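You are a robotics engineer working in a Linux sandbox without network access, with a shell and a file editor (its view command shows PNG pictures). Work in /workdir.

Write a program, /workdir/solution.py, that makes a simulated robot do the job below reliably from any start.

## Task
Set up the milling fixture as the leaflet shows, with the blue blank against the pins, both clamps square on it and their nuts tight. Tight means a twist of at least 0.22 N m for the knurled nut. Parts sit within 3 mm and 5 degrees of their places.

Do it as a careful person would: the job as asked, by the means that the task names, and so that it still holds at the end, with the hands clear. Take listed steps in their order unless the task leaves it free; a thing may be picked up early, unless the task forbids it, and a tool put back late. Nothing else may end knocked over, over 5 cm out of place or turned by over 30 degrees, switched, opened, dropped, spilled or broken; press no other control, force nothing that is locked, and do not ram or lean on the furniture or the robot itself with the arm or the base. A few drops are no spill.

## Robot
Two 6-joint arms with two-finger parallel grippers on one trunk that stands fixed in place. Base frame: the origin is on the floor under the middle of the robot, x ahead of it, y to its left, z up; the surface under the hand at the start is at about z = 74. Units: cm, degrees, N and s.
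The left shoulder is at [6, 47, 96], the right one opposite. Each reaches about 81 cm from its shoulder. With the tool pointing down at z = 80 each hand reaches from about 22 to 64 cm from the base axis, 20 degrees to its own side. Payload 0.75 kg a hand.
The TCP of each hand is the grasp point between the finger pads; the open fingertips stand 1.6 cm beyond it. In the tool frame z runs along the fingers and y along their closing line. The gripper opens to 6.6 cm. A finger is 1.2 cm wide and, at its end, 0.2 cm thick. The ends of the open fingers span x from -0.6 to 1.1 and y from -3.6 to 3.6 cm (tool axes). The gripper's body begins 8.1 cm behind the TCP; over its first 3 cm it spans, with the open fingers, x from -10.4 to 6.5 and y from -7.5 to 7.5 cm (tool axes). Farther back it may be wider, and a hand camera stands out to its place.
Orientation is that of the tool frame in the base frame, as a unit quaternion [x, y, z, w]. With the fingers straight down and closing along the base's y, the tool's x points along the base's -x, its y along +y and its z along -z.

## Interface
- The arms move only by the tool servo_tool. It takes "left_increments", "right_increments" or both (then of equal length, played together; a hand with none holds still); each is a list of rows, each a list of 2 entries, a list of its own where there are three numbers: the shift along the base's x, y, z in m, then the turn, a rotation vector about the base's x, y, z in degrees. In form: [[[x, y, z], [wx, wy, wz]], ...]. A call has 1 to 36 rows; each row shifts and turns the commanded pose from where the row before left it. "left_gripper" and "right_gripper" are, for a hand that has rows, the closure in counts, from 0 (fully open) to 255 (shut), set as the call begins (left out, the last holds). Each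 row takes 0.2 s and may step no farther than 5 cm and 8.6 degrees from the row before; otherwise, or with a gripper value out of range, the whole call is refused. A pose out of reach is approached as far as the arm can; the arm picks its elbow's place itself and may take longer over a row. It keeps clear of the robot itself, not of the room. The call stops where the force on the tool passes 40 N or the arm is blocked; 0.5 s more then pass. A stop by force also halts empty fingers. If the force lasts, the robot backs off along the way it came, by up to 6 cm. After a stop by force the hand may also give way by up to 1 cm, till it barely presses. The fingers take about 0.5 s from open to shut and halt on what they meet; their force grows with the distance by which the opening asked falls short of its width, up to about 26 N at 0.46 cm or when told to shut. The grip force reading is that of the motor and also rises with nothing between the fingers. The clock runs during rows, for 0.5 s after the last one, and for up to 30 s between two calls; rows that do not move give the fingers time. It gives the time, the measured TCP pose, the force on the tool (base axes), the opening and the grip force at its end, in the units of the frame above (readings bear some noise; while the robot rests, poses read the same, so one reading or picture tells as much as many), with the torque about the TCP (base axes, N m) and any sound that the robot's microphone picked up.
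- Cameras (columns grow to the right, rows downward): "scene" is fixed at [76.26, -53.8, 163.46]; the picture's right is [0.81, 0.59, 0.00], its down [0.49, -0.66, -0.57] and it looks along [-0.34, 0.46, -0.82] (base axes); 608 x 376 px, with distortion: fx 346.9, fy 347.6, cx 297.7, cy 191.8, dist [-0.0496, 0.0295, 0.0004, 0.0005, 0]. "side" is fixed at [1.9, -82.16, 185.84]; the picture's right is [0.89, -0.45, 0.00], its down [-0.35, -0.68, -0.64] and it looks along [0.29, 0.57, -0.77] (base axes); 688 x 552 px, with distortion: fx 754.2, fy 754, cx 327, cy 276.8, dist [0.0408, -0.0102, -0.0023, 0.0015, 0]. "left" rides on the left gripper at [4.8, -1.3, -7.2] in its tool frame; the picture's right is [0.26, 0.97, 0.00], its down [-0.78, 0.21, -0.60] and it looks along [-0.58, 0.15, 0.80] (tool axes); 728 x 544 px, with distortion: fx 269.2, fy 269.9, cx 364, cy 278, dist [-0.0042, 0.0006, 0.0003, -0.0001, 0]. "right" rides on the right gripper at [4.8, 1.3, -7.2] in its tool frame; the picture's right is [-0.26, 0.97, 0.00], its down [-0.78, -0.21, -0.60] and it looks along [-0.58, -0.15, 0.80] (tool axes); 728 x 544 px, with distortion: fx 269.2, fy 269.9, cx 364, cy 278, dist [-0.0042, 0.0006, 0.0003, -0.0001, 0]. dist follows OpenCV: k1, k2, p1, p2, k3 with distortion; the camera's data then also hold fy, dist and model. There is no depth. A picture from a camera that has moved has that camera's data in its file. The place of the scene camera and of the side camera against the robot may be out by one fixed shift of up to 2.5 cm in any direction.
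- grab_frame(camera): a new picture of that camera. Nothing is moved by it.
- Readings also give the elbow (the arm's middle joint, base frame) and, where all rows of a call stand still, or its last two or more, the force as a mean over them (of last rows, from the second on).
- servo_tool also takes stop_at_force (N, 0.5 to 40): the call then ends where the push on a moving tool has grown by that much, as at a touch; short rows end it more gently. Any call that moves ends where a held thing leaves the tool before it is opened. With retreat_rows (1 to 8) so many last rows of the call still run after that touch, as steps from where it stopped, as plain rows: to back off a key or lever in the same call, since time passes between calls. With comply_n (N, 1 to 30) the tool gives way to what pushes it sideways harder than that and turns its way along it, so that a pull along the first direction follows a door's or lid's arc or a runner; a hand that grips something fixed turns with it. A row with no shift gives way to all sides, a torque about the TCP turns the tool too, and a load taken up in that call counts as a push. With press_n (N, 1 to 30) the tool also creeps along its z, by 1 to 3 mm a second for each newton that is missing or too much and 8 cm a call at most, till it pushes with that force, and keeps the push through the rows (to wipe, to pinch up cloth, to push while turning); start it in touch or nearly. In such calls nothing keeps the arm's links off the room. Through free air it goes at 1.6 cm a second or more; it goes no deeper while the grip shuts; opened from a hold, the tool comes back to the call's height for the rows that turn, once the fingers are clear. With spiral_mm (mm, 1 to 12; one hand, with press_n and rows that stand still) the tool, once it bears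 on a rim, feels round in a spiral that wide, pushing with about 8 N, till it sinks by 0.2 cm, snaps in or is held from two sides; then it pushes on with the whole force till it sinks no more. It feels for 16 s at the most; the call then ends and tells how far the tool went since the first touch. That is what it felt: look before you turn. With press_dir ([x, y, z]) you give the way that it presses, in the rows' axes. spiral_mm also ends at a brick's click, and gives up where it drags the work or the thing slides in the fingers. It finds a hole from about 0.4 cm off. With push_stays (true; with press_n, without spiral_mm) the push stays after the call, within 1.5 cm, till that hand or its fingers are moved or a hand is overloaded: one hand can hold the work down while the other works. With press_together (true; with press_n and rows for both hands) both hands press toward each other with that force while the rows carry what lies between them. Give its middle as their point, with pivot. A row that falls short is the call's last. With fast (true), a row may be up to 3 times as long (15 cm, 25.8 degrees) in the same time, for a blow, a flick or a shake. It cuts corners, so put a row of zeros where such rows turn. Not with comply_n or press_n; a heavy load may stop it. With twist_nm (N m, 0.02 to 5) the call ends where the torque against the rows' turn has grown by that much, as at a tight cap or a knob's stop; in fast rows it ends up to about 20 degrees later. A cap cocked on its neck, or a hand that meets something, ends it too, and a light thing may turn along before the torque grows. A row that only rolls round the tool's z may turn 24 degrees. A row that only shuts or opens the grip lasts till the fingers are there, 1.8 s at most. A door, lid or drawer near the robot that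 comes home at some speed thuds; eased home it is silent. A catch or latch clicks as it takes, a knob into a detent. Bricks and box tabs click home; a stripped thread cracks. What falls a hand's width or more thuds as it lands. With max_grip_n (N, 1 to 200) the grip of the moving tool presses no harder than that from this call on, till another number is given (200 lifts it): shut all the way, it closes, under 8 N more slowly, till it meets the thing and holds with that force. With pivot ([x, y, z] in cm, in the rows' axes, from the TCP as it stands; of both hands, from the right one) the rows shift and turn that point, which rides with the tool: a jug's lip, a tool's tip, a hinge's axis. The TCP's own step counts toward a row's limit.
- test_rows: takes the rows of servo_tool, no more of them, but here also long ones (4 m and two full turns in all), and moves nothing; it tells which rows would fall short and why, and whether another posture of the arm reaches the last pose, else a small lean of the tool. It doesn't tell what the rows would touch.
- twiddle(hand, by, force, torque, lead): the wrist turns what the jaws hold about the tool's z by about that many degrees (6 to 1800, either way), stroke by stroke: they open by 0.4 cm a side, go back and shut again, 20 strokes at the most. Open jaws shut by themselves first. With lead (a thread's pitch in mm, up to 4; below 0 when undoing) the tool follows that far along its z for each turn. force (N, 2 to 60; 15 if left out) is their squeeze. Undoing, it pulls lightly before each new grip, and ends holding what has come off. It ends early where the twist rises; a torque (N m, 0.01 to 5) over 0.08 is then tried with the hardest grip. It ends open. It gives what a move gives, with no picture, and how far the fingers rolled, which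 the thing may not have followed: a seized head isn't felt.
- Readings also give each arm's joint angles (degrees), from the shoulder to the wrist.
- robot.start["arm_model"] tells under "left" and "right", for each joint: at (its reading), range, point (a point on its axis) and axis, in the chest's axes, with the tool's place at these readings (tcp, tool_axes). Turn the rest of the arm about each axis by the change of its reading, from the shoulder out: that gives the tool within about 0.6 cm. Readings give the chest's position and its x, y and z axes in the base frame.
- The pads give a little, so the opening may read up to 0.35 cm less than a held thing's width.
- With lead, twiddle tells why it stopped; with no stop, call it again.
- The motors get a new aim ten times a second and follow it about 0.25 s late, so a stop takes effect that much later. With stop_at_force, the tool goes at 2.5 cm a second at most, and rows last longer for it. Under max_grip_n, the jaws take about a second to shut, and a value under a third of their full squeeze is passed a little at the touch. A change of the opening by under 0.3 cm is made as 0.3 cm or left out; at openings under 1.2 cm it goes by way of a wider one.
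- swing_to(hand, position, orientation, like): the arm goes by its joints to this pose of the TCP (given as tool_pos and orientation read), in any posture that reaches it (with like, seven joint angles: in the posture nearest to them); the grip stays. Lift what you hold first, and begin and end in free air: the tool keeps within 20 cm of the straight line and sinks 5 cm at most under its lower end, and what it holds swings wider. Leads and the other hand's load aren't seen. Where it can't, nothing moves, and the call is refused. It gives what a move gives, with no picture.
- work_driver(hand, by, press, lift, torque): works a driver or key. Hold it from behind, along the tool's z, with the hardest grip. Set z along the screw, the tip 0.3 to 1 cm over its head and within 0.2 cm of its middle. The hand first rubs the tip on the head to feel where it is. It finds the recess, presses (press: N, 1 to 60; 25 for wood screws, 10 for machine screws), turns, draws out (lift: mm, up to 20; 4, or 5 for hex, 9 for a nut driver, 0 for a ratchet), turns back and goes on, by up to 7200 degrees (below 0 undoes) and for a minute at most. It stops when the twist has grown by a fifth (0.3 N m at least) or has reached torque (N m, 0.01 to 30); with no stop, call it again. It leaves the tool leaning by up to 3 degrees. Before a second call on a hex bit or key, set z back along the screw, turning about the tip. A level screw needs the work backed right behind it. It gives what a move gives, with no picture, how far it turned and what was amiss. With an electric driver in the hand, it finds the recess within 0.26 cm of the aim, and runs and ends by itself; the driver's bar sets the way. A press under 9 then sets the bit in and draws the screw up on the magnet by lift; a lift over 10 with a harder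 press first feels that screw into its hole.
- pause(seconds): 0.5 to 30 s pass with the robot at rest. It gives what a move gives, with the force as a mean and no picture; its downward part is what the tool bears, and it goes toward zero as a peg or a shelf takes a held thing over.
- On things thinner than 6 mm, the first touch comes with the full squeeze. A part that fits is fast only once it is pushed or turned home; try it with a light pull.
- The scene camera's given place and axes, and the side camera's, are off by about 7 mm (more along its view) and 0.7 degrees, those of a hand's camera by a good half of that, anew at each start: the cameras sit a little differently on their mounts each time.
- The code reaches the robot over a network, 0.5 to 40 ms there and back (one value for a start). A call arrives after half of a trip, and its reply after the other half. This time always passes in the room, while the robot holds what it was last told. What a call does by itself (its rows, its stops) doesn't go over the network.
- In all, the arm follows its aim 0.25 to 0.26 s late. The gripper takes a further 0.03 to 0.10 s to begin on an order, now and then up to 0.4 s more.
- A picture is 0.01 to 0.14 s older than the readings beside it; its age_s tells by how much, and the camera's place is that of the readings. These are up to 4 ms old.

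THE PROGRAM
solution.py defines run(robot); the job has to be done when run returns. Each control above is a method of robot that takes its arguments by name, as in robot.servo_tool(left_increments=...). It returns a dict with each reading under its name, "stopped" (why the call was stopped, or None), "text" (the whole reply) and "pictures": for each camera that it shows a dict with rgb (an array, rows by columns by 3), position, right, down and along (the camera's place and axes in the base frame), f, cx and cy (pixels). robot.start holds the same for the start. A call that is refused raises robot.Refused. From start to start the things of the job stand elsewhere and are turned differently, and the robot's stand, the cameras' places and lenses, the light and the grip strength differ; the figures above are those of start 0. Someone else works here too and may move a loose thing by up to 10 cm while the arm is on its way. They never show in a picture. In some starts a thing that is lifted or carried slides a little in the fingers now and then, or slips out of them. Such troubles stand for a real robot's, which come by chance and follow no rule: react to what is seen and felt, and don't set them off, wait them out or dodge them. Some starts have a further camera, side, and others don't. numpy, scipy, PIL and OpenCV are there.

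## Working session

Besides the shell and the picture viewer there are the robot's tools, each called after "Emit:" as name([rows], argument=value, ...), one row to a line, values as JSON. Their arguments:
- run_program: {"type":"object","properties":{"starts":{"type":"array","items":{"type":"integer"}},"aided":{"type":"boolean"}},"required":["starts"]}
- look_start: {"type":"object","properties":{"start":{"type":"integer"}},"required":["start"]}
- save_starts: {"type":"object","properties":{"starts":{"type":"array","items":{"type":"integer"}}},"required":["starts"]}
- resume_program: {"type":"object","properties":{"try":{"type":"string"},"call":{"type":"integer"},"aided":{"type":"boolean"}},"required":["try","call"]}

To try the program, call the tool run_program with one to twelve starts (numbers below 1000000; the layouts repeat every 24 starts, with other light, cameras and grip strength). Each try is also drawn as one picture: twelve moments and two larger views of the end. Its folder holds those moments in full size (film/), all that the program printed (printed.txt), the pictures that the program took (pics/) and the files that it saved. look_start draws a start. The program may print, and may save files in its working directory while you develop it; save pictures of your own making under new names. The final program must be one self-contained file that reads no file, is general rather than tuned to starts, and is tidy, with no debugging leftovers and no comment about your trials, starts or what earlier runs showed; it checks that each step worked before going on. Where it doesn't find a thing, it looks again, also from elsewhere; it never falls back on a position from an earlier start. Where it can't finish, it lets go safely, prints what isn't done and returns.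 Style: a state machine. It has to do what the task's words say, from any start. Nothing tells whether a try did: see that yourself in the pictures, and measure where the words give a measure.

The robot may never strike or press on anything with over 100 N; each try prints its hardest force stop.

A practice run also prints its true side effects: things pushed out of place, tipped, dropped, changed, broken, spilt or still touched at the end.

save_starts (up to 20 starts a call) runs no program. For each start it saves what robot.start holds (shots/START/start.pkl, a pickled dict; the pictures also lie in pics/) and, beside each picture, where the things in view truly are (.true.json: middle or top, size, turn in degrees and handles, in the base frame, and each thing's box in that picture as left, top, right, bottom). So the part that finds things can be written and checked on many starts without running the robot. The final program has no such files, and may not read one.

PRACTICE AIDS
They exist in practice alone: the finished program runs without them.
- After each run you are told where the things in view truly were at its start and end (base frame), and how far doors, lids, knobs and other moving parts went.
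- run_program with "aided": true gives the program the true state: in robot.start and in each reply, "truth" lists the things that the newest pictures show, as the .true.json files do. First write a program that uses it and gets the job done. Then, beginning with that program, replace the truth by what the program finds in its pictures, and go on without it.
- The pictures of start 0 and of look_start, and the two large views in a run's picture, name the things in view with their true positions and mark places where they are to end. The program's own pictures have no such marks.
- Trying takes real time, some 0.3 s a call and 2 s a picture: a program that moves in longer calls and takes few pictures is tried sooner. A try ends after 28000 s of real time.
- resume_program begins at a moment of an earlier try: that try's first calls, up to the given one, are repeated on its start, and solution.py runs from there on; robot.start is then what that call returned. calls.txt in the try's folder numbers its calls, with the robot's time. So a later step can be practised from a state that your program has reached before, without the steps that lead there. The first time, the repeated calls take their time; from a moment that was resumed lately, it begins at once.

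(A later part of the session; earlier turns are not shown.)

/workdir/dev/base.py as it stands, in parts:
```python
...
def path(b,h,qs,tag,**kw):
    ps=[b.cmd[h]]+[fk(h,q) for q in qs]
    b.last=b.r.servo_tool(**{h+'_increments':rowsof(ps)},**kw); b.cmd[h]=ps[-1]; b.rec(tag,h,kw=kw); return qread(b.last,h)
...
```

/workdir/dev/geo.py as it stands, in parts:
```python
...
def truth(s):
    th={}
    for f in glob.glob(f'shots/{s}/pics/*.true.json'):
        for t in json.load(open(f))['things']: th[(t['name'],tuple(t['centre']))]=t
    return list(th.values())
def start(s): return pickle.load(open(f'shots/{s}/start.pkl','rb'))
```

```bash
cd /workdir && cat src/40_world.py src/50_plan.py
```

```text
# ---------------------------------------------------------------- the world as known

PEGS = ("button", "pin", "post")
HEIGHTS = {"button": 2.6, "pin": 3.6, "post": 3.8, "blank": 1.2, "clamp": 1.2, "washer": 0.4, "nut": 1.7}
WIDTHS = {"button": 1.4, "pin": 1.4, "post": 1.4, "blank": 3.8, "clamp": 2.4, "washer": 2.2, "nut": 3.0}
STUD_HEIGHT = 4.9


@dataclass(eq=False)
class Thing:
    kind: str
    pose: np.ndarray
    placed: bool = False

    @property
    def shape(self):
        return SHAPES[self.kind]

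    @property
    def middle(self):
        return carry(self.pose, self.shape.middle)


class World:
    """The things on the bench, and how near a hand comes to them."""

    def __init__(self, plate):
        self.plate, self.bench = plate, plate[2, 3] - PLATE_HEIGHT
        self.things = [Thing("plate", plate), *[Thing("stud", plate @ frame(HOLES[hole])) for hole in STUD_HOLES]]
        self.front = plate[0, 3] - 20

    @property
    def free_spots(self):
        return [np.array([x, y, self.bench]) for x in np.arange(self.front + 3, 60, 2.5) for y in range(-30, 31, 3)]

    def on_bench(self, shape, pose):
        return carry(pose, shape.corners)[:, 0].min() > self.front + 1

    def goals(self):
        """The leaflet's steps in their order: the kind of part, and its place."""
        def place(point, height, landing):
            return Place(self.plate @ frame(np.add(point, height * UP)), landing)

        steps = [(kind, place(HOLES[hole], -SHANK, "hole"))
                 for kind, holes in zip(PEGS, (BUTTON_HOLES, PIN_HOLES, POST_HOLES)) for hole in holes]
        steps.append(("blank", place([-2.4, -0.2, 0], 1.2, "buttons")))
        return steps + [(kind, place(HOLES[hole], height, "stud"))
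                        for kind, height in (("clamp", 2.4), ("washer", 3.6), ("nut", 4.0)) for hole in STUD_HOLES]

    def bodies(self, *left_out):
        return [(thing.shape, thing.pose) for thing in self.things if thing not in left_out]

    def of_kind(self, *kinds):
        return [thing for thing in self.things if thing.kind in kinds]


class Surroundings:
    """The bodies near one place, ready for many questions about clearance."""

    def __init__(self, bodies, place, reach=26):
        near = [(shape, pose) for shape, pose in bodies if shape.distance(carry(inverse(pose), place)) < reach]
        self.points = np.vstack([np.zeros((0, 3)), *[carry(pose, shape.skin) for shape, pose in near]])
        self.large = [(shape, inverse(pose)) for shape, pose in near if shape.radius > 3]

    def gap(self, shape, pose):
        local = carry(inverse(pose), self.points)
        low, high = shape.corners.min(axis=0) - 2, shape.corners.max(axis=0) + 2
        local = local[np.all((local > low) & (local < high), axis=1)]
        corners = carry(pose, shape.corners)
        gaps = [other.distance(carry(back, corners)).min() for other, back in self.large]
        return min(2.0, shape.distance(local).min(initial=2.0), *gaps)

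    def hand_gap(self, tool, opening):
        """The least gap of the fingers, or that of the palm less a margin."""
        return min(self.gap(PALM, tool) - 0.3, *[self.gap(*finger) for finger in fingers_at(tool, opening)])


# ---------------------------------------------------------------- planning grips

PINCH = np.array([0.38, 0, 1.2])
LOW_PINCH = np.array([0.38, 0, 1.42])


@dataclass(eq=False)
class Place:
    """Where a part may be let go: in a "hole", over a "stud", on the "buttons" or "flat" on the bench."""
    pose: np.ndarray
    landing: str


@dataclass(eq=False)
class Hold:
    """A way to hold a part: its pose in the tool's frame."""
    pose: np.ndarray
    cost: float


@dataclass
class Carry:
    """One arm's way with a part from where it is to a place."""
    arm: Arm
    hold: Hold
    pick: np.ndarray
    opening: float
    place: Place
    drop: np.ndarray


def holding(point, heading, lean, depth):
    """The part's pose in a tool that pinches a point of it, with the fingers' lowest corner so far below that."""
    corner = np.array([0.38 + 0.55 * np.sign(lean) * min(1, abs(lean) / (10 * DEG)), 0, 1.6])
    down = np.array([np.sin(lean), 0, np.cos(lean)])
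    pinch = corner - depth * down
    pinch[0] = np.clip(pinch[0], 0.38 - 0.3, 0.38 + 0.3) if depth < 0.5 else 0.38
    pinch[2] = corner[2] - (depth - (corner[0] - pinch[0]) * down[0]) / down[2]
    return frame(pinch) @ inverse(tool_frame(point, heading, lean))


@functools.cache
def holds_of(kind):
    holds = []
    for lean in np.array([0, 10, 18, 25, 30, 35, 40, 45, 50, -10, -18, -25, -30, -35, -40, -45, -50]) * DEG:
        cost = 0.6 * (lean / (40 * DEG)) ** 2 + 4 * max(0, abs(lean) / (10 * DEG) - 4) ** 2 * 0.2 + 0.8 * (lean < 0)
        if kind == "blank":
            holds += [Hold(holding([0, y, 0.7], np.pi / 2, lean, 0.5), cost + 0.8 * abs(y)) for y in (0, -1, 1)]
        elif kind == "clamp":
            holds += [Hold(holding([x, 0, 0.7], heading, lean, 0.5), cost + 0.4 * abs(x - 1.4))
                      for x in (1.4, 0, 3) for heading in (0, np.pi)]
        else:
            height, depth = {"button": (2.15, 0.62), "pin": (2.8, 0.7), "post": (3.0, 0.7), "washer": (0.2, 0.4),
                             "nut": (1.15, 0.65)}[kind]
            holds.append(Hold(holding([0, 0, height], 0, lean, depth), cost))
    return holds


def turns_of(kind):
    """The turns about its own z under which a part is the same."""
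    return [frame(rotation=rot_z(angle)) for angle in np.arange(0, 360, {"blank": 180, "clamp": 360}.get(kind, 15)) * DEG]


def strain(arm, tool):
    """How awkward a pose is for an arm: 0 when easy, infinite when out of reach."""
    q = arm.solve(tool)
    if q is None:
        return np.inf
    spare = np.minimum(q - JOINT_LOW, JOINT_HIGH - q) / DEG
    return float(2 * (np.maximum(1 - spare / [20, 10, 20, 30, 20, 25], 0) ** 2).sum() + 0.05 * q[5] ** 2)


class Stance:
    """The best ways for the hands to have one part at one pose."""

    def __init__(self, world, part, pose, spares):
        self.kind, self.pose, self.spares = part.kind, pose, spares
        self.around = Surroundings(world.bodies(part), pose[:3, 3])
        self.floor = world.bench
        self.found = {}

    def best(self, arm, hold):
        """The cost, the tool's pose and the fingers' opening."""
        if (arm, hold) not in self.found:
            tools = [self.pose @ turn @ inverse(hold.pose) for turn in turns_of(self.kind)]
            tools = [tool for tool in tools if abs(tool[2, 1]) < 0.1 and tool[2, 2] < -0.5]
            best = (np.inf, None, None)
            for cost, tool in sorted(((strain(arm, tool), tool) for tool in tools), key=lambda pair: pair[0]):
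                if cost < best[0] and arm.solve(shifted(tool, 4 * UP), 3 * DEG) is not None:
                    for spare, extra in self.spares:
                        opening = WIDTHS[self.kind] + 2 * spare
                        total = cost + extra + self.crowding(tool, opening)
                        if total < best[0]:
                            best = (total, tool, opening)
            self.found[arm, hold] = best
        return self.found[arm, hold]

    def crowding(self, tool, opening):
        if carry(tool, PALM.corners)[:, 2].min() < self.floor + 0.4:
            return np.inf
        gap = self.around.hand_gap(tool, opening)
        if gap > 0.05:
            gap = min(gap, self.around.hand_gap(shifted(tool, 1.5 * UP), opening))
        return 5 * max(0, 1 - gap / 0.8) ** 2 if gap > 0.05 else np.inf


TAKING, LEAVING = ((0.7, 0), (0.45, 0.6), (0.3, 1.5)), ((0.35, 0),)
RELAY_COST = 4.0


def ranked(stance, arms):
    """Each arm and hold that is possible in a stance, the cheapest first."""
    ways = [(stance.best(arm, hold)[0] + hold.cost, arm, hold) for arm in arms for hold in holds_of(stance.kind)]
    return sorted([way for way in ways if way[0] < np.inf], key=lambda way: way[0])


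def cheapest(ways, stance):
    """The way that is best when it also has to serve in another stance."""
    best = (np.inf, None, None)
    for cost, arm, hold in ways:
        if cost < best[0]:
            best = min(best, (cost + stance.best(arm, hold)[0], arm, hold), key=lambda way: way[0])
    return best


def relay_places(world, part, arms):
    """Free places that both arms reach, each with the cost of leaving the part there."""
    places = []
    if part.kind in PEGS:
        for hole in np.flatnonzero((RINGS == "-") & (HOLES[:, 0] < -2)):
            places.append((0, Place(world.plate @ frame(HOLES[hole] - SHANK * UP), "hole")))
    spots = [spot for spot in world.free_spots if np.hypot(*(spot - part.middle)[:2]) > 0]
    spots.sort(key=lambda spot: max(np.linalg.norm(spot - arm.shoulder) for arm in arms))
    angles = np.arange(0, {"blank": 180, "clamp": 360}.get(part.kind, 1), 22.5) * DEG
    used = 0
    for spot in spots:
        poses = [frame(spot, rot_z(angle)) @ frame(-part.shape.middle * [1, 1, 0]) for angle in angles]
        around = Surroundings(world.bodies(part), spot)
        poses = [pose for pose in poses if around.gap(part.shape, pose) > 1.5 and world.on_bench(part.shape, pose)]
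        places += [(3 * (part.kind in PEGS), Place(pose, "flat")) for pose in poses]
        used += bool(poses)
        if used >= 10:
            break
    return [(cost, place) for cost, place in places
            if not any(np.hypot(*(other.middle - place.pose[:3, 3])[:2]) < 1.5 for other in world.of_kind(*PEGS))]


def plan_carry(world, arms, part, goal):
    """The next carry on the best way to the goal: straight there, or to a place where the part is taken anew."""
    start, end = Stance(world, part, part.pose, TAKING), Stance(world, part, goal.pose, LEAVING)
    firsts = ranked(start, arms)
    best, choice = np.inf, None
    cost, arm, hold = cheapest(firsts, end)
    if cost < np.inf:
        best, choice = cost, (arm, hold, goal, end)
    if firsts and best > RELAY_COST + firsts[0][0]:
        lasts = ranked(end, arms)[:12]
        for extra, place in relay_places(world, part, arms):
            middle = Stance(world, part, place.pose, TAKING)
            cost, arm, hold = cheapest(firsts[:20], middle)
            cost += RELAY_COST + extra
            if cost < best:
                cost += min(cheapest(lasts, middle)[0], 100)
            if cost < best:
                best, choice = cost, (arm, hold, place, middle)
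    if choice is None:
        return None
    arm, hold, place, stance = choice
    plan_carry.cost = best
    return Carry(arm, hold, *start.best(arm, hold)[1:], place, stance.best(arm, hold)[1])
```

```bash
cd /workdir && cat dev/t.py dev/cal.py dev/x3.py dev/rec.py dev/build.sh dev/lay.py dev/ld.py dev/geo.py dev/sheet.py dev/mock.py; ls runs shots
```

```text
# ---- development only: helpers for experiments
SHOTS=[]
def draw(view,items,centre,half=70,scale=2.9,text=''):
    c=view.project(centre); M=np.array([[scale,0,(half-c[0])*scale],[0,scale,(half-c[1])*scale]]); n=int(2*half*scale)
    im=cv2.warpAffine(view.rgb,M,(n,n),flags=cv2.INTER_CUBIC); im=np.uint8(255*(im/255)**.75)
    for k,(shape,pose) in enumerate(items):
        for p in (Trace(view,shape,pose).pixels@M[:,:2].T+M[:,2])[::2]: cv2.circle(im,(int(p[0]*16),int(p[1]*16)),16,[(0,255,0),(255,0,255)][k%2],-1,cv2.LINE_AA,4)
    text=f'{REC.n} {text}'; cv2.putText(im,text,(4,16),0,.5,(0,0,0),3); cv2.putText(im,text,(4,16),0,.5,(255,255,0),1)
    cv2.imwrite(f'dbg_{REC.n:04d}_{len(SHOTS):03d}.jpg',im[...,::-1]); SHOTS.append(1)
class Pick(pickle.Pickler):
    def persistent_id(s,o):
        if isinstance(o,Rec): return 'robot'
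        for k,v in [*SHAPES.items(),*FINGERS.items()]:
            if o is v: return ('shape',k)
class Unpick(pickle.Unpickler):
    def persistent_load(s,i): return REC if i=='robot' else {**SHAPES,**FINGERS}[i[1]]
    def find_class(s,m,n): return globals()[n] if n in ('Arm','Link','View','Survey','Thing','World','Job','Task','Hold','Plan','Finder') else super().find_class(m,n)
def save(obj,name=''):
    import io
    main=sys.modules.setdefault(Arm.__module__,type(sys)('m'))
    for n in ('Arm','Link','View','Survey','Thing','World','Job','Task','Hold','Plan','Finder'):
        if n in globals(): setattr(main,n,globals()[n])
    f=io.BytesIO(); Pick(f).dump(obj); open(f'state_{REC.n:04d}{name}.pkz','wb').write(zlib.compress(f.getvalue()))
def load(data):
    import io
    return Unpick(io.BytesIO(zlib.decompress(data))).load()
def resume(robot,path,n):
    global REC
    REC=Rec(robot,n); obj=load(open('/workdir/runs/'+path,'rb').read()); link=obj[0] if isinstance(obj,tuple) else obj.link
    if 'left_tool_pos' in robot.start: link.reading=robot.start; [a.update() for a in link.arms.values()]
    return obj
def truth_things(world,s):
    import glob,json
    th={}
    for f in glob.glob(f'/workdir/shots/{s}/pics/*.true.json'):
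        for t in json.load(open(f))['things']: th[(t['name'],tuple(t['centre']))]=t
    for t in th.values():
        k={'rest button':'button','locating pin':'pin','heel post':'post','blued blank':'blank','strap clamp':'clamp','thick washer':'washer','knurled nut':'nut','pin stand':'stand','washer board':'board'}[t['name']]
        R=rot_z((t['yaw']+(90 if k in('blank','clamp') else 0))*DEG)
        P=frame([*t['centre'][:2],t['foot_top_z'][0]-74+world.bench],R)@frame([-SHAPES[k].middle[0],0,0])
        world.things.append(Thing(k,P))
def mm(v): return (np.array(v)*10).round(1)
def best_heading(arm,world,thing,point,lean,opening,pinch=PINCH,heads=None):
    sur=Surroundings(world.bodies(thing),point); b=arm.bearing(point); out=[]
    for h in (np.arange(-90,91,15)*DEG+b if heads is None else heads):
        T=pinching(point,h,lean,pinch); c=strain(arm,T)+strain(arm,shifted(T,[0,0,5]))+0.1*abs(wrap(h-b))
        if c<99:
            g=min(sur.hand_gap(shifted(T,[0,0,z]),opening) for z in (0,2)); out.append((c+3*max(0,1-g)**2+(50 if g<0.02 else 0),h,g))
    return min(out) if out else (np.inf,0,0)
def travel(arm,T,top=86):
    p=arm.pose
    if p[2,3]<top-1: arm.line(shifted(p,[0,0,top-p[2,3]]),pace=2)
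    arm.swing(shifted(T,[0,0,max(0,top-T[2,3])])); arm.line(T,pace=2)
def fit_held(view,arm,thing,rel,bodies=()):
    T=arm.pose; R=T[:3,:3]; P=T@rel; piv=carry(T,[.38,0,1.4])
    F=np.array([[*R[:,0]*.25,0,0,0],[*R[:,2]*.3,0,0,0],[0,0,0,*R[:,1]*.12]])
    Q=search(thing.shape,P,[view],F,bodies,piv); Q,s=refine(thing.shape,Q,[view],np.vstack([F,[*R[:,1]*.05,0,0,0]]),bodies,piv)
    return inverse(T)@Q,s

def view_pose(arm,target,distance,heading,lean,slant=20*DEG):
    for dl,dd in sorted(itertools.product(range(-30,41,5),range(0,16,2)),key=lambda x:abs(x[0])/5+x[1]/2):
        T=tool_frame((0,0,0),heading,lean+dl*DEG)
        spot=arm.mount[:3,3]+(distance+dd)*np.array([-np.sin(slant),0,np.cos(slant)])
        T=shifted(T,target-carry(T,spot))
        if T[2,3]>(86 if distance>15 else 80) and arm.solve(T,-4*DEG) is not None: return T
def calibrate(link):
    arms=link.arms; survey=Survey(arms.values(),74.0)
    for arm in arms.values():
        sg=1 if arm.side=='left' else -1
        arm.get_in_step(); arm.swing(tool_frame([28,sg*32,98],-sg*.5,0))
    for arm in arms.values():
        sg=1 if arm.side=='left' else -1
        arm.swing(tool_frame([38,sg*10,94],-sg*.6,0.1))
        ok=survey.add(arm.look()); log('first',ok,survey.solve(),survey.plate[:3,3])
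        c=survey.plate[:3,3]; b=arm.bearing(c)
        for dist,head,lean in ((20,0,0),(20,55,5),(20,35,30),(20,0,40),(20,-35,30),(20,-55,5),(20,0,-20)):
            T=view_pose(arm,c,dist,b+head*DEG,lean*DEG); extra=(T[:3,3],np.arccos(-T[2,2])/DEG)
            arm.swing(T); ok=survey.add(arm.look()); t=time.time(); r=survey.solve()
            log(arm.side,extra,ok,r,survey.values[:3],survey.values[3]/DEG,arm.offsets/DEG,twist(arm.nominal_mount,arm.mount)/[1,1,1,DEG,DEG,DEG],'miss',twist(T,arm.pose)[:3],time.time()-t)
        log(arm.lag/DEG)
        arm.swing(tool_frame([28,sg*32,98],-sg*.5,0))
    return survey
def run(robot):
    link,survey=resume(robot,'011_start7/state_0038.pkz',38); W=World(survey.plate); truth_things(W,7); arm=link.arms['left']
    W.things.append(Thing('stand',frame([48,27,74])))
    jobs=list(zip(W.of_kind('button'),BUTTON_HOLES,(30,35,30),(0,0,0)))+list(zip(W.of_kind('pin'),PIN_HOLES,(0,15,35),(0,0,0)))+list(zip(W.of_kind('post'),POST_HOLES,(35,45),(0,0)))
    for th,hole,lean,_ in jobs:
      try:
        lean*=DEG; G=W.plate@frame(HOLES[hole]-[0,0,SHANK]); gz=HEIGHTS[th.kind]-(.45 if th.kind=='button' else .7)
        c1,h1,g1=best_heading(arm,W,th,carry(th.pose,[0,0,gz]),lean,2.8); c2,h2,g2=best_heading(arm,W,th,carry(G,[0,0,gz+.3]),lean,2.2)
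        log('=====',th.kind,th.pose[:3,3],lean/DEG,c1,h1/DEG,g1,c2,h2/DEG,g2)
        arm.grip(2.8); T=pinching(carry(th.pose,[0,0,gz]),h1,lean); travel(arm,shifted(T,[0,0,3]))
        v=arm.look(); P=search(th.shape,th.pose,[v],level_freedoms(.9),W.bodies(th)); P,s=refine(th.shape,P,[v],level_freedoms(.5),W.bodies(th)); th.pose=P
        draw(v,[(th.shape,P)],th.middle,text=f'see {s:.2f}')
        T=pinching(carry(th.pose,[0,0,gz]),h1,lean); arm.line(T,pace=1); log('at pick',mm(twist(T,arm.pose)[:3]@T[:3,:3]))
        v=arm.look(); P,s=refine(th.shape,P,[v],level_freedoms(.3,0,.2),W.bodies(th)); draw(v,[(th.shape,P)],th.middle,text=f'pre {s:.2f}'); log('pre',mm(P[:3,3]-th.pose[:3,3]))
        T0=arm.pose; arm.grip(0); log('grip',arm.width,link.reading['left_gripper_force'],'hand moved',mm(twist(T0,arm.pose)[:3]@T[:3,:3]))
        rel=inverse(arm.pose)@th.pose; rel[1,3]-=carry(rel,[0,0,gz])[1]
        arm.line(shifted(arm.pose,[0,0,3]),pace=1.5)
        v=arm.look(); rel2,s=fit_held(v,arm,th,rel); draw(v,[(th.shape,arm.pose@rel2)],carry(arm.pose@rel2,th.shape.middle),text=f'held {s:.2f}'); log('held',mm(twist(rel,rel2)[:3]),twist(rel,rel2)[3:]/DEG,s)
        def tool_for(tip,rel):
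            axis=rel[:3,2]; l=np.arctan2(axis[0],-axis[2]); T=tool_frame((0,0,0),h2,-l); return shifted(T,tip-carry(T,rel[:3,3]))
        top=carry(W.plate,HOLES[hole]); travel(arm,tool_for(top+[0,0,1.2],rel2),top=88)
        v=arm.look(); rel3,s=fit_held(v,arm,th,rel2); draw(v,[(th.shape,arm.pose@rel3)],carry(arm.pose@rel3,th.shape.middle),text=f'over {s:.2f}'); log('over',mm(twist(rel,rel3)[:3]),twist(rel,rel3)[3:]/DEG,s,'axis',(arm.pose@rel3)[:3,2])
        f=sight_plate(v,W.plate,v.pose)
        if f: log('pnp',mm(carry(f[0]@inverse(v.pose),top)-top))
        Rh=rot_z(h2)
        def state(t): log(t,mm((carry(arm.pose,rel3[:3,3])-top)@Rh),arm.force)
        state('hover')
        for z in (-.3,-.7,-1.1):
            arm.line(tool_for(top+[0,0,z],rel3),pace=.6,free=False); state(f'z{z}')
            if carry(arm.pose,rel3[:3,3])[2]-top[2]>z+.45: break
        v=arm.look(); rel4,s=fit_held(v,arm,th,rel3); draw(v,[(th.shape,arm.pose@rel4)],carry(arm.pose@rel4,th.shape.middle),text=f'in {s:.2f}'); log('in',mm(twist(rel3,rel4)[:3]),twist(rel3,rel4)[3:]/DEG,s)
        if carry(arm.pose,rel4[:3,3])[2]-top[2]>-.3:
            r=link.call('servo_tool',left_increments=[[[0,0,0],[0,0,0]]]*2,press_n=5,press_dir=[0,0,-1],spiral_mm=4); log(r['text'][:300]); state('spiral')
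            v=arm.look(); rel4,s=fit_held(v,arm,th,rel3); draw(v,[(th.shape,arm.pose@rel4)],carry(arm.pose@rel4,th.shape.middle),text=f'spiral {s:.2f}'); log('in',mm(twist(rel3,rel4)[:3]),twist(rel3,rel4)[3:]/DEG,s)
            arm.get_in_step()
        arm.grip(2.4); state('open'); arm.line(shifted(arm.pose,[0,0,3.5]),pace=1.5); th.pose=G
        v=arm.look(); P,s=refine(th.shape,search(th.shape,G,[v],level_freedoms(.05,0,1)),[v],level_freedoms(.05,0,.5)); draw(v,[(th.shape,G)],th.middle,text=f'end {s:.2f}'); log('end',mm(P[:3,3]-G[:3,3]),s)
      except Trouble as e:
        log('TROUBLE',e); arm.get_in_step(); arm.grip(3); arm.line(shifted(arm.pose,[0,0,3.5]))
    save((link,survey,W))

# ---- development only
import pickle, time, sys, zlib, base64, traceback
class Rec:
    """records every call"""
    def __init__(s,robot,first=0): s.r=robot; s.start=robot.start; s.Refused=robot.Refused; s.n=first; s.f=open('calls.pkl','wb'); pickle.dump(('start',first,{},{k:v for k,v in robot.start.items()}),s.f); s.t=0
    def __getattr__(s,name):
        def f(**kw):
            r=getattr(s.r,name)(**kw); s.n+=1; s.t=r.get('time',s.t)
            d=dict(r); d['pictures']={c:{k:v for k,v in p.items() if k!='rgb'} for c,p in r.get('pictures',{}).items()}
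            pickle.dump((name,s.n,kw,d),s.f); s.f.flush(); return r
        return f
LOG=None; REC=None
def log(*a):
    global LOG
    if LOG is None: LOG=open('log.txt','w')
    np.set_printoptions(precision=2,suppress=True,linewidth=200)
    print(f'[{REC.n if REC else 0} {REC.t if REC else 0:.0f}]',*[round(x,2) if isinstance(x,float) else x for x in a],file=LOG,flush=True)
#!/bin/bash
# build.sh extra...  -> solution.py
cd /workdir; cat src/*.py "$@" > solution.py; cat src/*.py dev/rec.py > dev/sol.py; python3 -m py_compile solution.py
import sys,os,time; sys.path.insert(0,'/workdir/dev')
from ld import *
import geo; os.chdir('/workdir')
from mock import mock_link
PL={0:(44.5,-10),1:(55.5,-.5),2:(45,10),3:(44,10),4:(50,0),5:(45,10),6:(45,-10),7:(50,0),8:(45,10),9:(44.5,-10),10:(55,0),11:(50,0),12:(44,10),13:(45,10.5),14:(50,-5),15:(45,-5),16:(45,9.5),17:(50,5.5),18:(45,-10),19:(50,0),20:(40,-15),21:(44,10),22:(50,0),23:(55,5)}
NAME={'rest button':'button','locating pin':'pin','heel post':'post','blued blank':'blank','strap clamp':'clamp','thick washer':'washer','knurled nut':'nut','pin stand':'stand','washer board':'board'}
def true_things(s,bench=74.0):
    out=[]
    for t in geo.truth(s%24):
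        k=NAME[t['name']]; R=rot_z((t['yaw']+(90 if k in('blank','clamp') else 0))*DEG)
        if k in PEGS and t['tilt']>45: P=frame([*t['centre'][:2],bench+.7],rot_z(t['yaw']*DEG)@rot_y(np.pi/2))@frame([0,0,-HEIGHTS[k]/2]); print(t) if 0 else 0
        else: P=frame([*t['centre'][:2],t['foot_top_z'][0]-74+bench],R)@frame([-SHAPES[k].middle[0],0,0])
        out.append(Thing(k,P))
    return out
def world(s):
    W=World(frame([*PL[s],76.4])); W.things+=true_things(s)
    if not W.of_kind('board'):
        a,b=[w.pose[:3,3] for w in W.of_kind('washer')]; W.things.append(Thing('board',frame([*(a+b)[:2]/2,74],rot_z(np.arctan2(*(a-b)[1::-1])))))
    W.front=min(t.middle[0] for t in W.of_kind(*PEGS,'washer'))-3
    return W
if __name__=='__main__':
  arms=list(mock_link(S).arms.values())
  for s in map(int,sys.argv[1:]):
    W=world(s); line=''; t0=time.time()
    for kind,goal in W.goals():
        loose=[t for t in W.of_kind(kind) if not t.placed]; part=min(loose,key=lambda t:np.linalg.norm(t.middle-goal.pose[:3,3]))
        line+=f' {kind[:2]}'
        for i in range(4):
            c=plan_carry(W,arms,part,goal)
            if c is None: line+='[NONE d=%.0f]'%min(np.hypot(*(part.middle-a.shoulder)[:2]) for a in arms); break
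            ax=c.hold.pose[:3,2]; line+=f'{c.arm.side[0].upper()}{np.arctan2(ax[0],-ax[2])/-DEG:.0f}'+(f'({plan_carry.cost:.0f})' if i==0 and plan_carry.cost>3.5 else '')
            part.pose=c.place.pose
            if c.place is goal: break
            line+='>'+c.place.landing[0]
        part.pose=goal.pose; part.placed=True
    print(s,PL[s],f'{time.time()-t0:.0f}s',line,flush=True)
import sys,pickle,glob,json; sys.path.insert(0,'/workdir/dev')
import sol as S
from sol import *
np.set_printoptions(precision=2,suppress=True,linewidth=200)
def calls(run):
    f=open(f'/workdir/runs/{run}/calls.pkl','rb'); out=[]
    try:
        while True: out.append(pickle.load(f))
    except EOFError: return out
def getview(path):
    v=View.__new__(View); v.__dict__.update(pickle.load(open(path+'.pkl','rb'))); v.field=None
    if 'fingers' not in v.__dict__: v.fingers=fingers_at(v.tool,v.opening)
    return v
def joint_log(run,side,first=None):
    C=calls(run)
    class R: start=C[0][3] if first is None else first; Refused=KeyError
    l=Link(R()); a=l.arms[side]; rows=[]
    for name,n,kw,r in C[1:]:
        if name=='swing_to' and kw['hand']==side: a.aim=from_quaternion(kw['position'],kw['orientation'])
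        for s,w in kw.get(side+'_increments',[]): a.aim=twisted(a.aim,np.r_[np.array(s)*100,np.array(w)*DEG])
        if 'time' in r:
            l.reading=r; a.update()
            if side+'_increments' in kw: rows.append((n,len(kw[side+'_increments']),joints_at(a.shoulder,a.aim)/DEG,a.q/DEG,a.force))
    return rows

def draw(view,shape,pose,bodies=(),half=60,scale=3.4,centre=None,col=(0,255,0)):
    c=view.project(carry(pose,shape.middle)) if centre is None else np.array(centre,float)
    M=np.array([[scale,0,(half-c[0])*scale],[0,scale,(half-c[1])*scale]]); n=int(2*half*scale)
    im=cv2.warpAffine(view.rgb,M,(n,n),flags=cv2.INTER_CUBIC)
    t=Trace(view,shape,pose,bodies)
    for p in t.pixels@M[:,:2].T+M[:,2]: cv2.circle(im,(int(p[0]*16),int(p[1]*16)),18,col,-1,cv2.LINE_AA,4)
    return im
def sheet(ims,cols,out='/tmp/m.png'):
    ims=list(ims); H=max(i.shape[0] for i in ims);W=max(i.shape[1] for i in ims)
    ims=[cv2.copyMakeBorder(i,0,H-i.shape[0],0,W-i.shape[1],0) for i in ims]
    while len(ims)%cols: ims.append(ims[0]*0)
    cv2.imwrite(out,np.vstack([np.hstack(ims[i:i+cols]) for i in range(0,len(ims),cols)])[...,::-1])
def label(im,t):
    cv2.putText(im,t,(4,16),0,.5,(0,0,0),3); cv2.putText(im,t,(4,16),0,.5,(255,255,0),1); return im
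import numpy as np, cv2, pickle, json, glob
def proj(c,P):
    P=np.asarray(P,float); d=P-np.asarray(c['position']); x=d@np.asarray(c['right']);y=d@np.asarray(c['down']);z=d@np.asarray(c['along'])
    z=np.where(z>1e-3,z,np.nan); x=x/z;y=y/z;k1,k2,p1,p2,k3=c['dist'];r=x*x+y*y;f=1+k1*r+k2*r*r
    return np.stack([c['f']*(x*f+2*p1*x*y+p2*(r+2*x*x))+c['cx'],c['fy']*(y*f+p1*(r+2*y*y)+2*p2*x*y)+c['cy']],-1)
def top(c,z,x0,x1,y0,y1,ppc):
    X,Y=np.meshgrid(np.arange(x1,x0,-1/ppc),np.arange(y1,y0,-1/ppc),indexing='ij')
    uv=np.nan_to_num(proj(c,np.stack([X,Y,X*0+z],-1)),nan=-9).astype(np.float32)
    return cv2.remap(c['rgb'],uv[...,0],uv[...,1],cv2.INTER_CUBIC)
def truth(s):
    th={}
    for f in glob.glob(f'shots/{s}/pics/*.true.json'):
        for t in json.load(open(f))['things']: th[(t['name'],tuple(t['centre']))]=t
    return list(th.values())
def start(s): return pickle.load(open(f'shots/{s}/start.pkl','rb'))
import sys,glob,cv2,numpy as np
# sheet.py run first_call last_call [cols] [scale]
run,a,b=sys.argv[1],int(sys.argv[2]),int(sys.argv[3]); cols=int(sys.argv[4]) if len(sys.argv)>4 else 6; sc=float(sys.argv[5]) if len(sys.argv)>5 else 4/cols
fs=[f for f in sorted(glob.glob(f'/workdir/runs/{run}/dbg_*.jpg')) if a<=int(f.split('dbg_')[1][:4])<=b]
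ims=[cv2.resize(cv2.imread(f),(int(406*sc),int(406*sc)),interpolation=cv2.INTER_AREA) for f in fs]
while len(ims)%cols: ims.append(ims[0]*0)
cv2.imwrite('/tmp/m.png',np.vstack([np.hstack(ims[i:i+cols]) for i in range(0,len(ims),cols)])); print(len(fs))
import sys,pickle; sys.path.insert(0,'/workdir/dev')
import numpy as np
def mock_link(S,s=7):
    class R:
        start=pickle.load(open(f'/workdir/shots/{s}/start.pkl','rb')); Refused=KeyError
    return S.Link(R())
runs:
002_start1
004_start0
005_start0
005_start2
006_start4
006_start7
007_start4
007_start7
008_start7
009_start4
009_start7
010_start4
010_start7
011_start7
012_start7

shots:
0
1
10
11
12
13
14
15
16
17
18
19
2
20
21
22
23
24
27
28
3
30
4
48
5
51
6
7
8
9
```

View /workdir/start0/pics/000_scene.png

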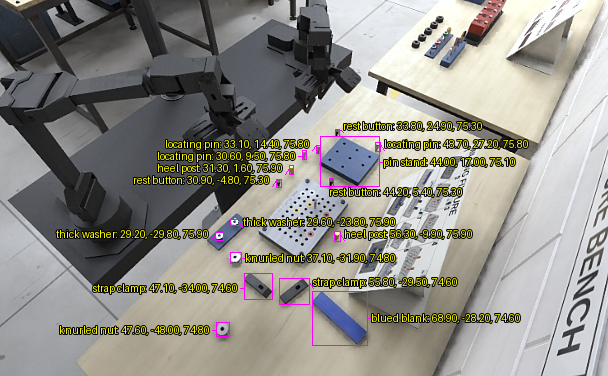

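View /workdir/start0/pics/000_left.png

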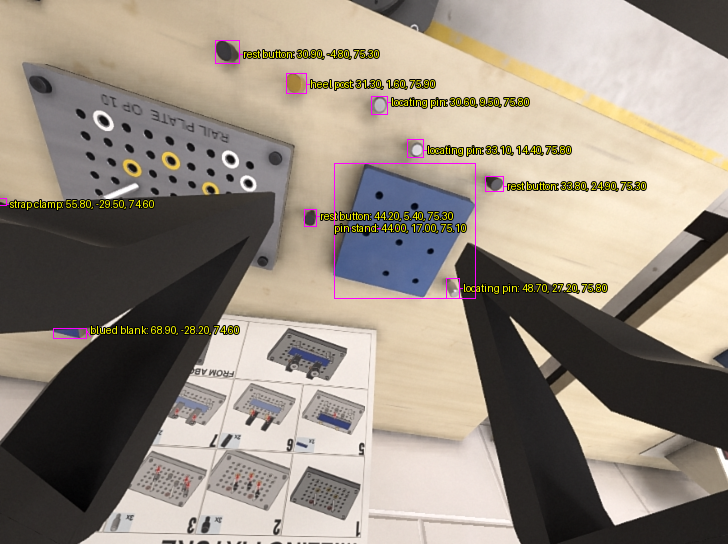

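```bash
cd /workdir && ls runs/011_start7 runs/011_start7/pics | head -60; df -h . | tail -1; cat runs/011_start7/log.txt | cut -c1-260 | head -30; python3 - <<'E'
import sys; sys.path.insert(0,'dev')
import geo
for s in list(range(24))+[24,27,48]:
    t=geo.truth(s); st=geo.start(s)
    print(s,min(x['foot_top_z'][0] for x in t),st['left_tool_pos'],st['right_tool_pos'],list(st['pictures']))
E
```

```text
runs/011_start7:
calls.pkl
calls.txt
film
film.png
log.txt
pics
printed.txt
solution.py
state_0038.pkz

runs/011_start7/pics:
000_left.json
000_left.png
000_right.json
000_right.png
000_scene.json
000_scene.png
000_side.json
000_side.png
007_left.json
007_left.png
009_left.json
009_left.png
012_left.json
012_left.png
014_left.json
014_left.png
017_left.json
017_left.png
019_left.json
019_left.png
022_left.json
022_left.png
024_left.json
024_left.png
028_right.json
028_right.png
031_right.json
031_right.png
033_right.json
033_right.png
036_right.json
036_right.png
038_right.json
038_right.png
041_right.json
041_right.png
043_right.json
043_right.png
046_right.json
046_right.png
/dev/vda        252G  2.1G   80G   3% /
[6 9] first True 0.02 [48.85 -1.06 76.31]
[8 11] left (array([47.17,  2.73, 87.33]), np.float64(10.000000000000012)) True 0.09 [49.   -0.77 76.3 ] -0.66 [ 0.   -0.1   0.04 -2.51  0.97 -0.19] [ 0.    0.32  0.05 -0.04  0.09 -0.03] miss [-0.17  0.13  0.15] 0.07
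[10 14] left (array([43.86, -0.7 , 87.05]), np.float64(15.000000000000018)) True 0.21 [48.77 -0.82 76.22] -0.69 [ 0.   -0.13  0.29 -2.54  0.92 -0.15] [ 0.08  0.13  0.17 -0.09 -0.01 -0.02] miss [-0.08  0.08 -0.06] 0.11
[12 17] left (array([42.6 ,  1.58, 86.17]), np.float64(25.000000000000004)) True 0.31 [48.76 -0.82 76.29] -0.81 [-0.01 -0.14  0.41 -2.49  0.82 -0.05] [ 0.05  0.13  0.01 -0.09 -0.02 -0.01] miss [ 0.01  0.01 -0.62] 0.09
[14 20] left (array([45.28,  4.66, 86.01]), np.float64(25.000000000000004)) True 0.33 [48.76 -0.8  76.32] -0.79 [ 0.   -0.16  0.41 -2.45  0.89 -0.06] [ 0.05  0.12 -0.03 -0.08 -0.06 -0.01] miss [ 0.04  0.06 -0.13] 0.08
[16 23] left (array([48.94,  7.99, 86.64]), np.float64(29.99999999999999)) True 0.39 [48.77 -0.82 76.34] -0.81 [-0.01 -0.24  0.4  -2.46  0.89 -0.05] [ 0.02  0.12 -0.04 -0.07 -0.01 -0.01] miss [-0.1   0.28  0.04] 0.1
[18 25] left (array([51.82,  6.52, 87.38]), np.float64(25.000000000000004)) True 0.46 [48.77 -0.81 76.36] -0.8 [ 0.   -0.25  0.44 -2.49  0.89 -0.05] [ 0.02  0.12 -0.05 -0.07  0.01 -0.01] miss [-0.05 -0.05  0.02] 0.11
[20 28] left (array([47.1 ,  2.63, 87.34]), np.float64(10.000000000000012)) True 0.51 [48.77 -0.8  76.37] -0.82 [ 0.   -0.29  0.45 -2.48  0.88 -0.03] [ 0.02  0.13 -0.06 -0.06  0.   -0.01] miss [-0.09  0.09 -0.32] 0.09
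[20 28] [[ 0.    0.1   0.34  0.  ]
 [-1.3   0.22  0.71 -0.8 ]
 [-0.47 -0.4   0.38 -1.2 ]
 [-0.78 -0.05  0.16 -2.  ]
 [-0.24  0.1   0.22 -3.  ]
 [-0.    0.01  0.39  0.  ]]
[23 34] first True 0.48 [49.66 -0.32 76.47]
[25 37] right (array([47.99, -4.16, 87.62]), np.float64(10.000000000000012)) True 0.46 [49.48 -0.28 76.47] -0.2 [ 1.3   0.05 -0.05 -2.41 -1.78  1.94] [-0.01  0.32  0.11 -0.13 -0.08  0.01] miss [-0.11 -0.28 -0.18] 0.4
[27 40] right (array([52.59, -6.6 , 86.19]), np.float64(25.000000000000004)) True 0.45 [50.07  0.1  76.43] 0.47 [ 1.16  0.06 -0.01 -2.55 -1.69  1.19] [-0.67  0.12  0.3  -0.35 -0.23 -0.  ] miss [ 0.05 -0.09 -0.11] 0.42
[29 42] right (array([49.97, -7.86, 86.09]), np.float64(25.000000000000004)) True 0.46 [50.05  0.1  76.39] 0.44 [ 1.17  0.06 -0.1  -2.52 -1.65  1.22] [-0.63  0.15  0.43 -0.35 -0.21 -0.  ] miss [-0.04  0.05 -0.26] 0.18
[31 45] right (array([45.59, -6.71, 86.22]), np.float64(25.000000000000004)) True 0.46 [50.07  0.11 76.35] 0.46 [ 1.14  0.08 -0.1  -2.5  -1.68  1.17] [-0.62  0.15  0.5  -0.36 -0.23 -0.  ] miss [-0.09  0.03 -0.  ] 0.19
[33 48] right (array([42.64, -3.23, 86.29]), np.float64(25.000000000000004)) True 0.5 [50.05  0.11 76.33] 0.44 [ 1.13  0.06 -0.02 -2.45 -1.72  1.17] [-0.61  0.17  0.57 -0.4  -0.25 -0.  ] miss [-0.04  0.11 -0.11] 0.25
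[35 50] right (array([43.85, -0.92, 87.51]), np.float64(15.000000000000018)) True 0.49 [50.05  0.11 76.34] 0.45 [ 1.12  0.05  0.01 -2.46 -1.73  1.15] [-0.62  0.17  0.57 -0.41 -0.23 -0.  ] miss [-0.01  0.06 -0.07] 0.22
[37 54] right (array([47.49, -4.71, 87.95]), np.float64(10.000000000000012)) True 0.5 [50.04  0.11 76.35] 0.43 [ 1.14  0.05  0.01 -2.45 -1.73  1.18] [-0.63  0.18  0.55 -0.39 -0.23 -0.  ] miss [-0.14 -0.07  0.  ] 0.16
[37 54] [[ 0.    0.02  0.33  0.  ]
 [-1.21 -0.1   0.91 -0.8 ]
 [-0.61  0.13  0.64 -1.2 ]
 [-0.8  -0.07  0.19 -2.  ]
 [-0.66 -0.15  0.1  -3.  ]
 [ 0.    0.02  0.51  0.  ]]
0 74.0 [34.25, 8.57, 100.51] [34.43, -23.67, 109.41] ['scene', 'right', 'left', 'side']
1 74.0 [35.88, 21.46, 103.3] [34.2, -8.4, 100.63] ['scene', 'right', 'left', 'side']
2 74.0 [38.43, 34.62, 104.39] [34.51, -6.75, 102.47] ['scene', 'right', 'left', 'side']
3 73.7 [33.68, 33.34, 110.55] [28.17, -5.98, 105.59] ['scene', 'right', 'left', 'side']
4 74.0 [35.62, 21.86, 100.8] [34.57, -6.71, 101.37] ['scene', 'right', 'left', 'side']
5 74.0 [33.09, 25.61, 106.06] [33.75, -10.31, 103.91] ['scene', 'right', 'left', 'side']
6 73.8 [35.11, 4.0, 102.41] [36.69, -26.36, 104.65] ['scene', 'right', 'left', 'side']
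7 74.0 [31.24, 16.68, 107.91] [33.84, -9.83, 100.82] ['scene', 'right', 'left', 'side']
8 74.0 [37.92, 33.54, 102.47] [34.9, -3.83, 97.67] ['scene', 'right', 'left', 'side']
9 74.0 [26.99, 10.45, 105.66] [30.17, -18.45, 108.47] ['scene', 'right', 'left', 'side']
10 74.0 [42.75, 34.68, 107.12] [34.77, -5.17, 100.51] ['scene', 'right', 'left', 'side']
11 74.0 [35.82, 21.52, 104.86] [34.29, -7.98, 97.72] ['scene', 'right', 'left', 'side']
12 74.0 [33.84, 24.58, 106.31] [28.1, -6.1, 106.46] ['scene', 'right', 'left', 'side']
13 74.0 [33.26, 25.46, 110.12] [35.02, -2.36, 97.63] ['scene', 'right', 'left', 'side']
14 74.0 [27.99, 7.43, 106.78] [29.94, -18.89, 109.19] ['scene', 'right', 'left', 'side']
15 74.0 [27.58, 8.84, 106.83] [31.95, -15.12, 106.06] ['scene', 'right', 'left', 'side']
16 73.8 [45.21, 39.1, 104.86] [28.57, -4.1, 104.05] ['scene', 'right', 'left', 'side']
17 74.0 [35.48, 22.17, 105.52] [34.7, -5.86, 103.44] ['scene', 'right', 'left', 'side']
18 74.0 [32.56, 13.95, 105.45] [32.14, -14.68, 105.92] ['scene', 'right', 'left', 'side']
19 74.0 [36.44, 20.56, 101.33] [32.54, -13.65, 101.72] ['scene', 'right', 'left', 'side']
20 73.8 [34.73, 5.98, 97.7] [32.32, -26.65, 110.34] ['scene', 'right', 'left', 'side']
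21 74.0 [29.53, 19.67, 109.13] [33.29, -11.68, 104.1] ['scene', 'right', 'left', 'side']
22 73.7 [33.32, 11.96, 100.62] [31.77, -15.42, 104.18] ['scene', 'right', 'left', 'side']
23 74.0 [40.11, 28.33, 101.98] [34.12, -8.82, 104.15] ['scene', 'right', 'left', 'side']
24 74.0 [26.65, 11.4, 107.82] [31.79, -15.37, 103.01] ['scene', 'right', 'left', 'side']
27 73.7 [36.99, 36.18, 106.04] [28.65, -2.34, 103.66] ['scene', 'right', 'left', 'side']
48 74.0 [32.76, 13.26, 99.96] [40.71, -27.76, 102.75] ['scene', 'right', 'left', 'side']
```

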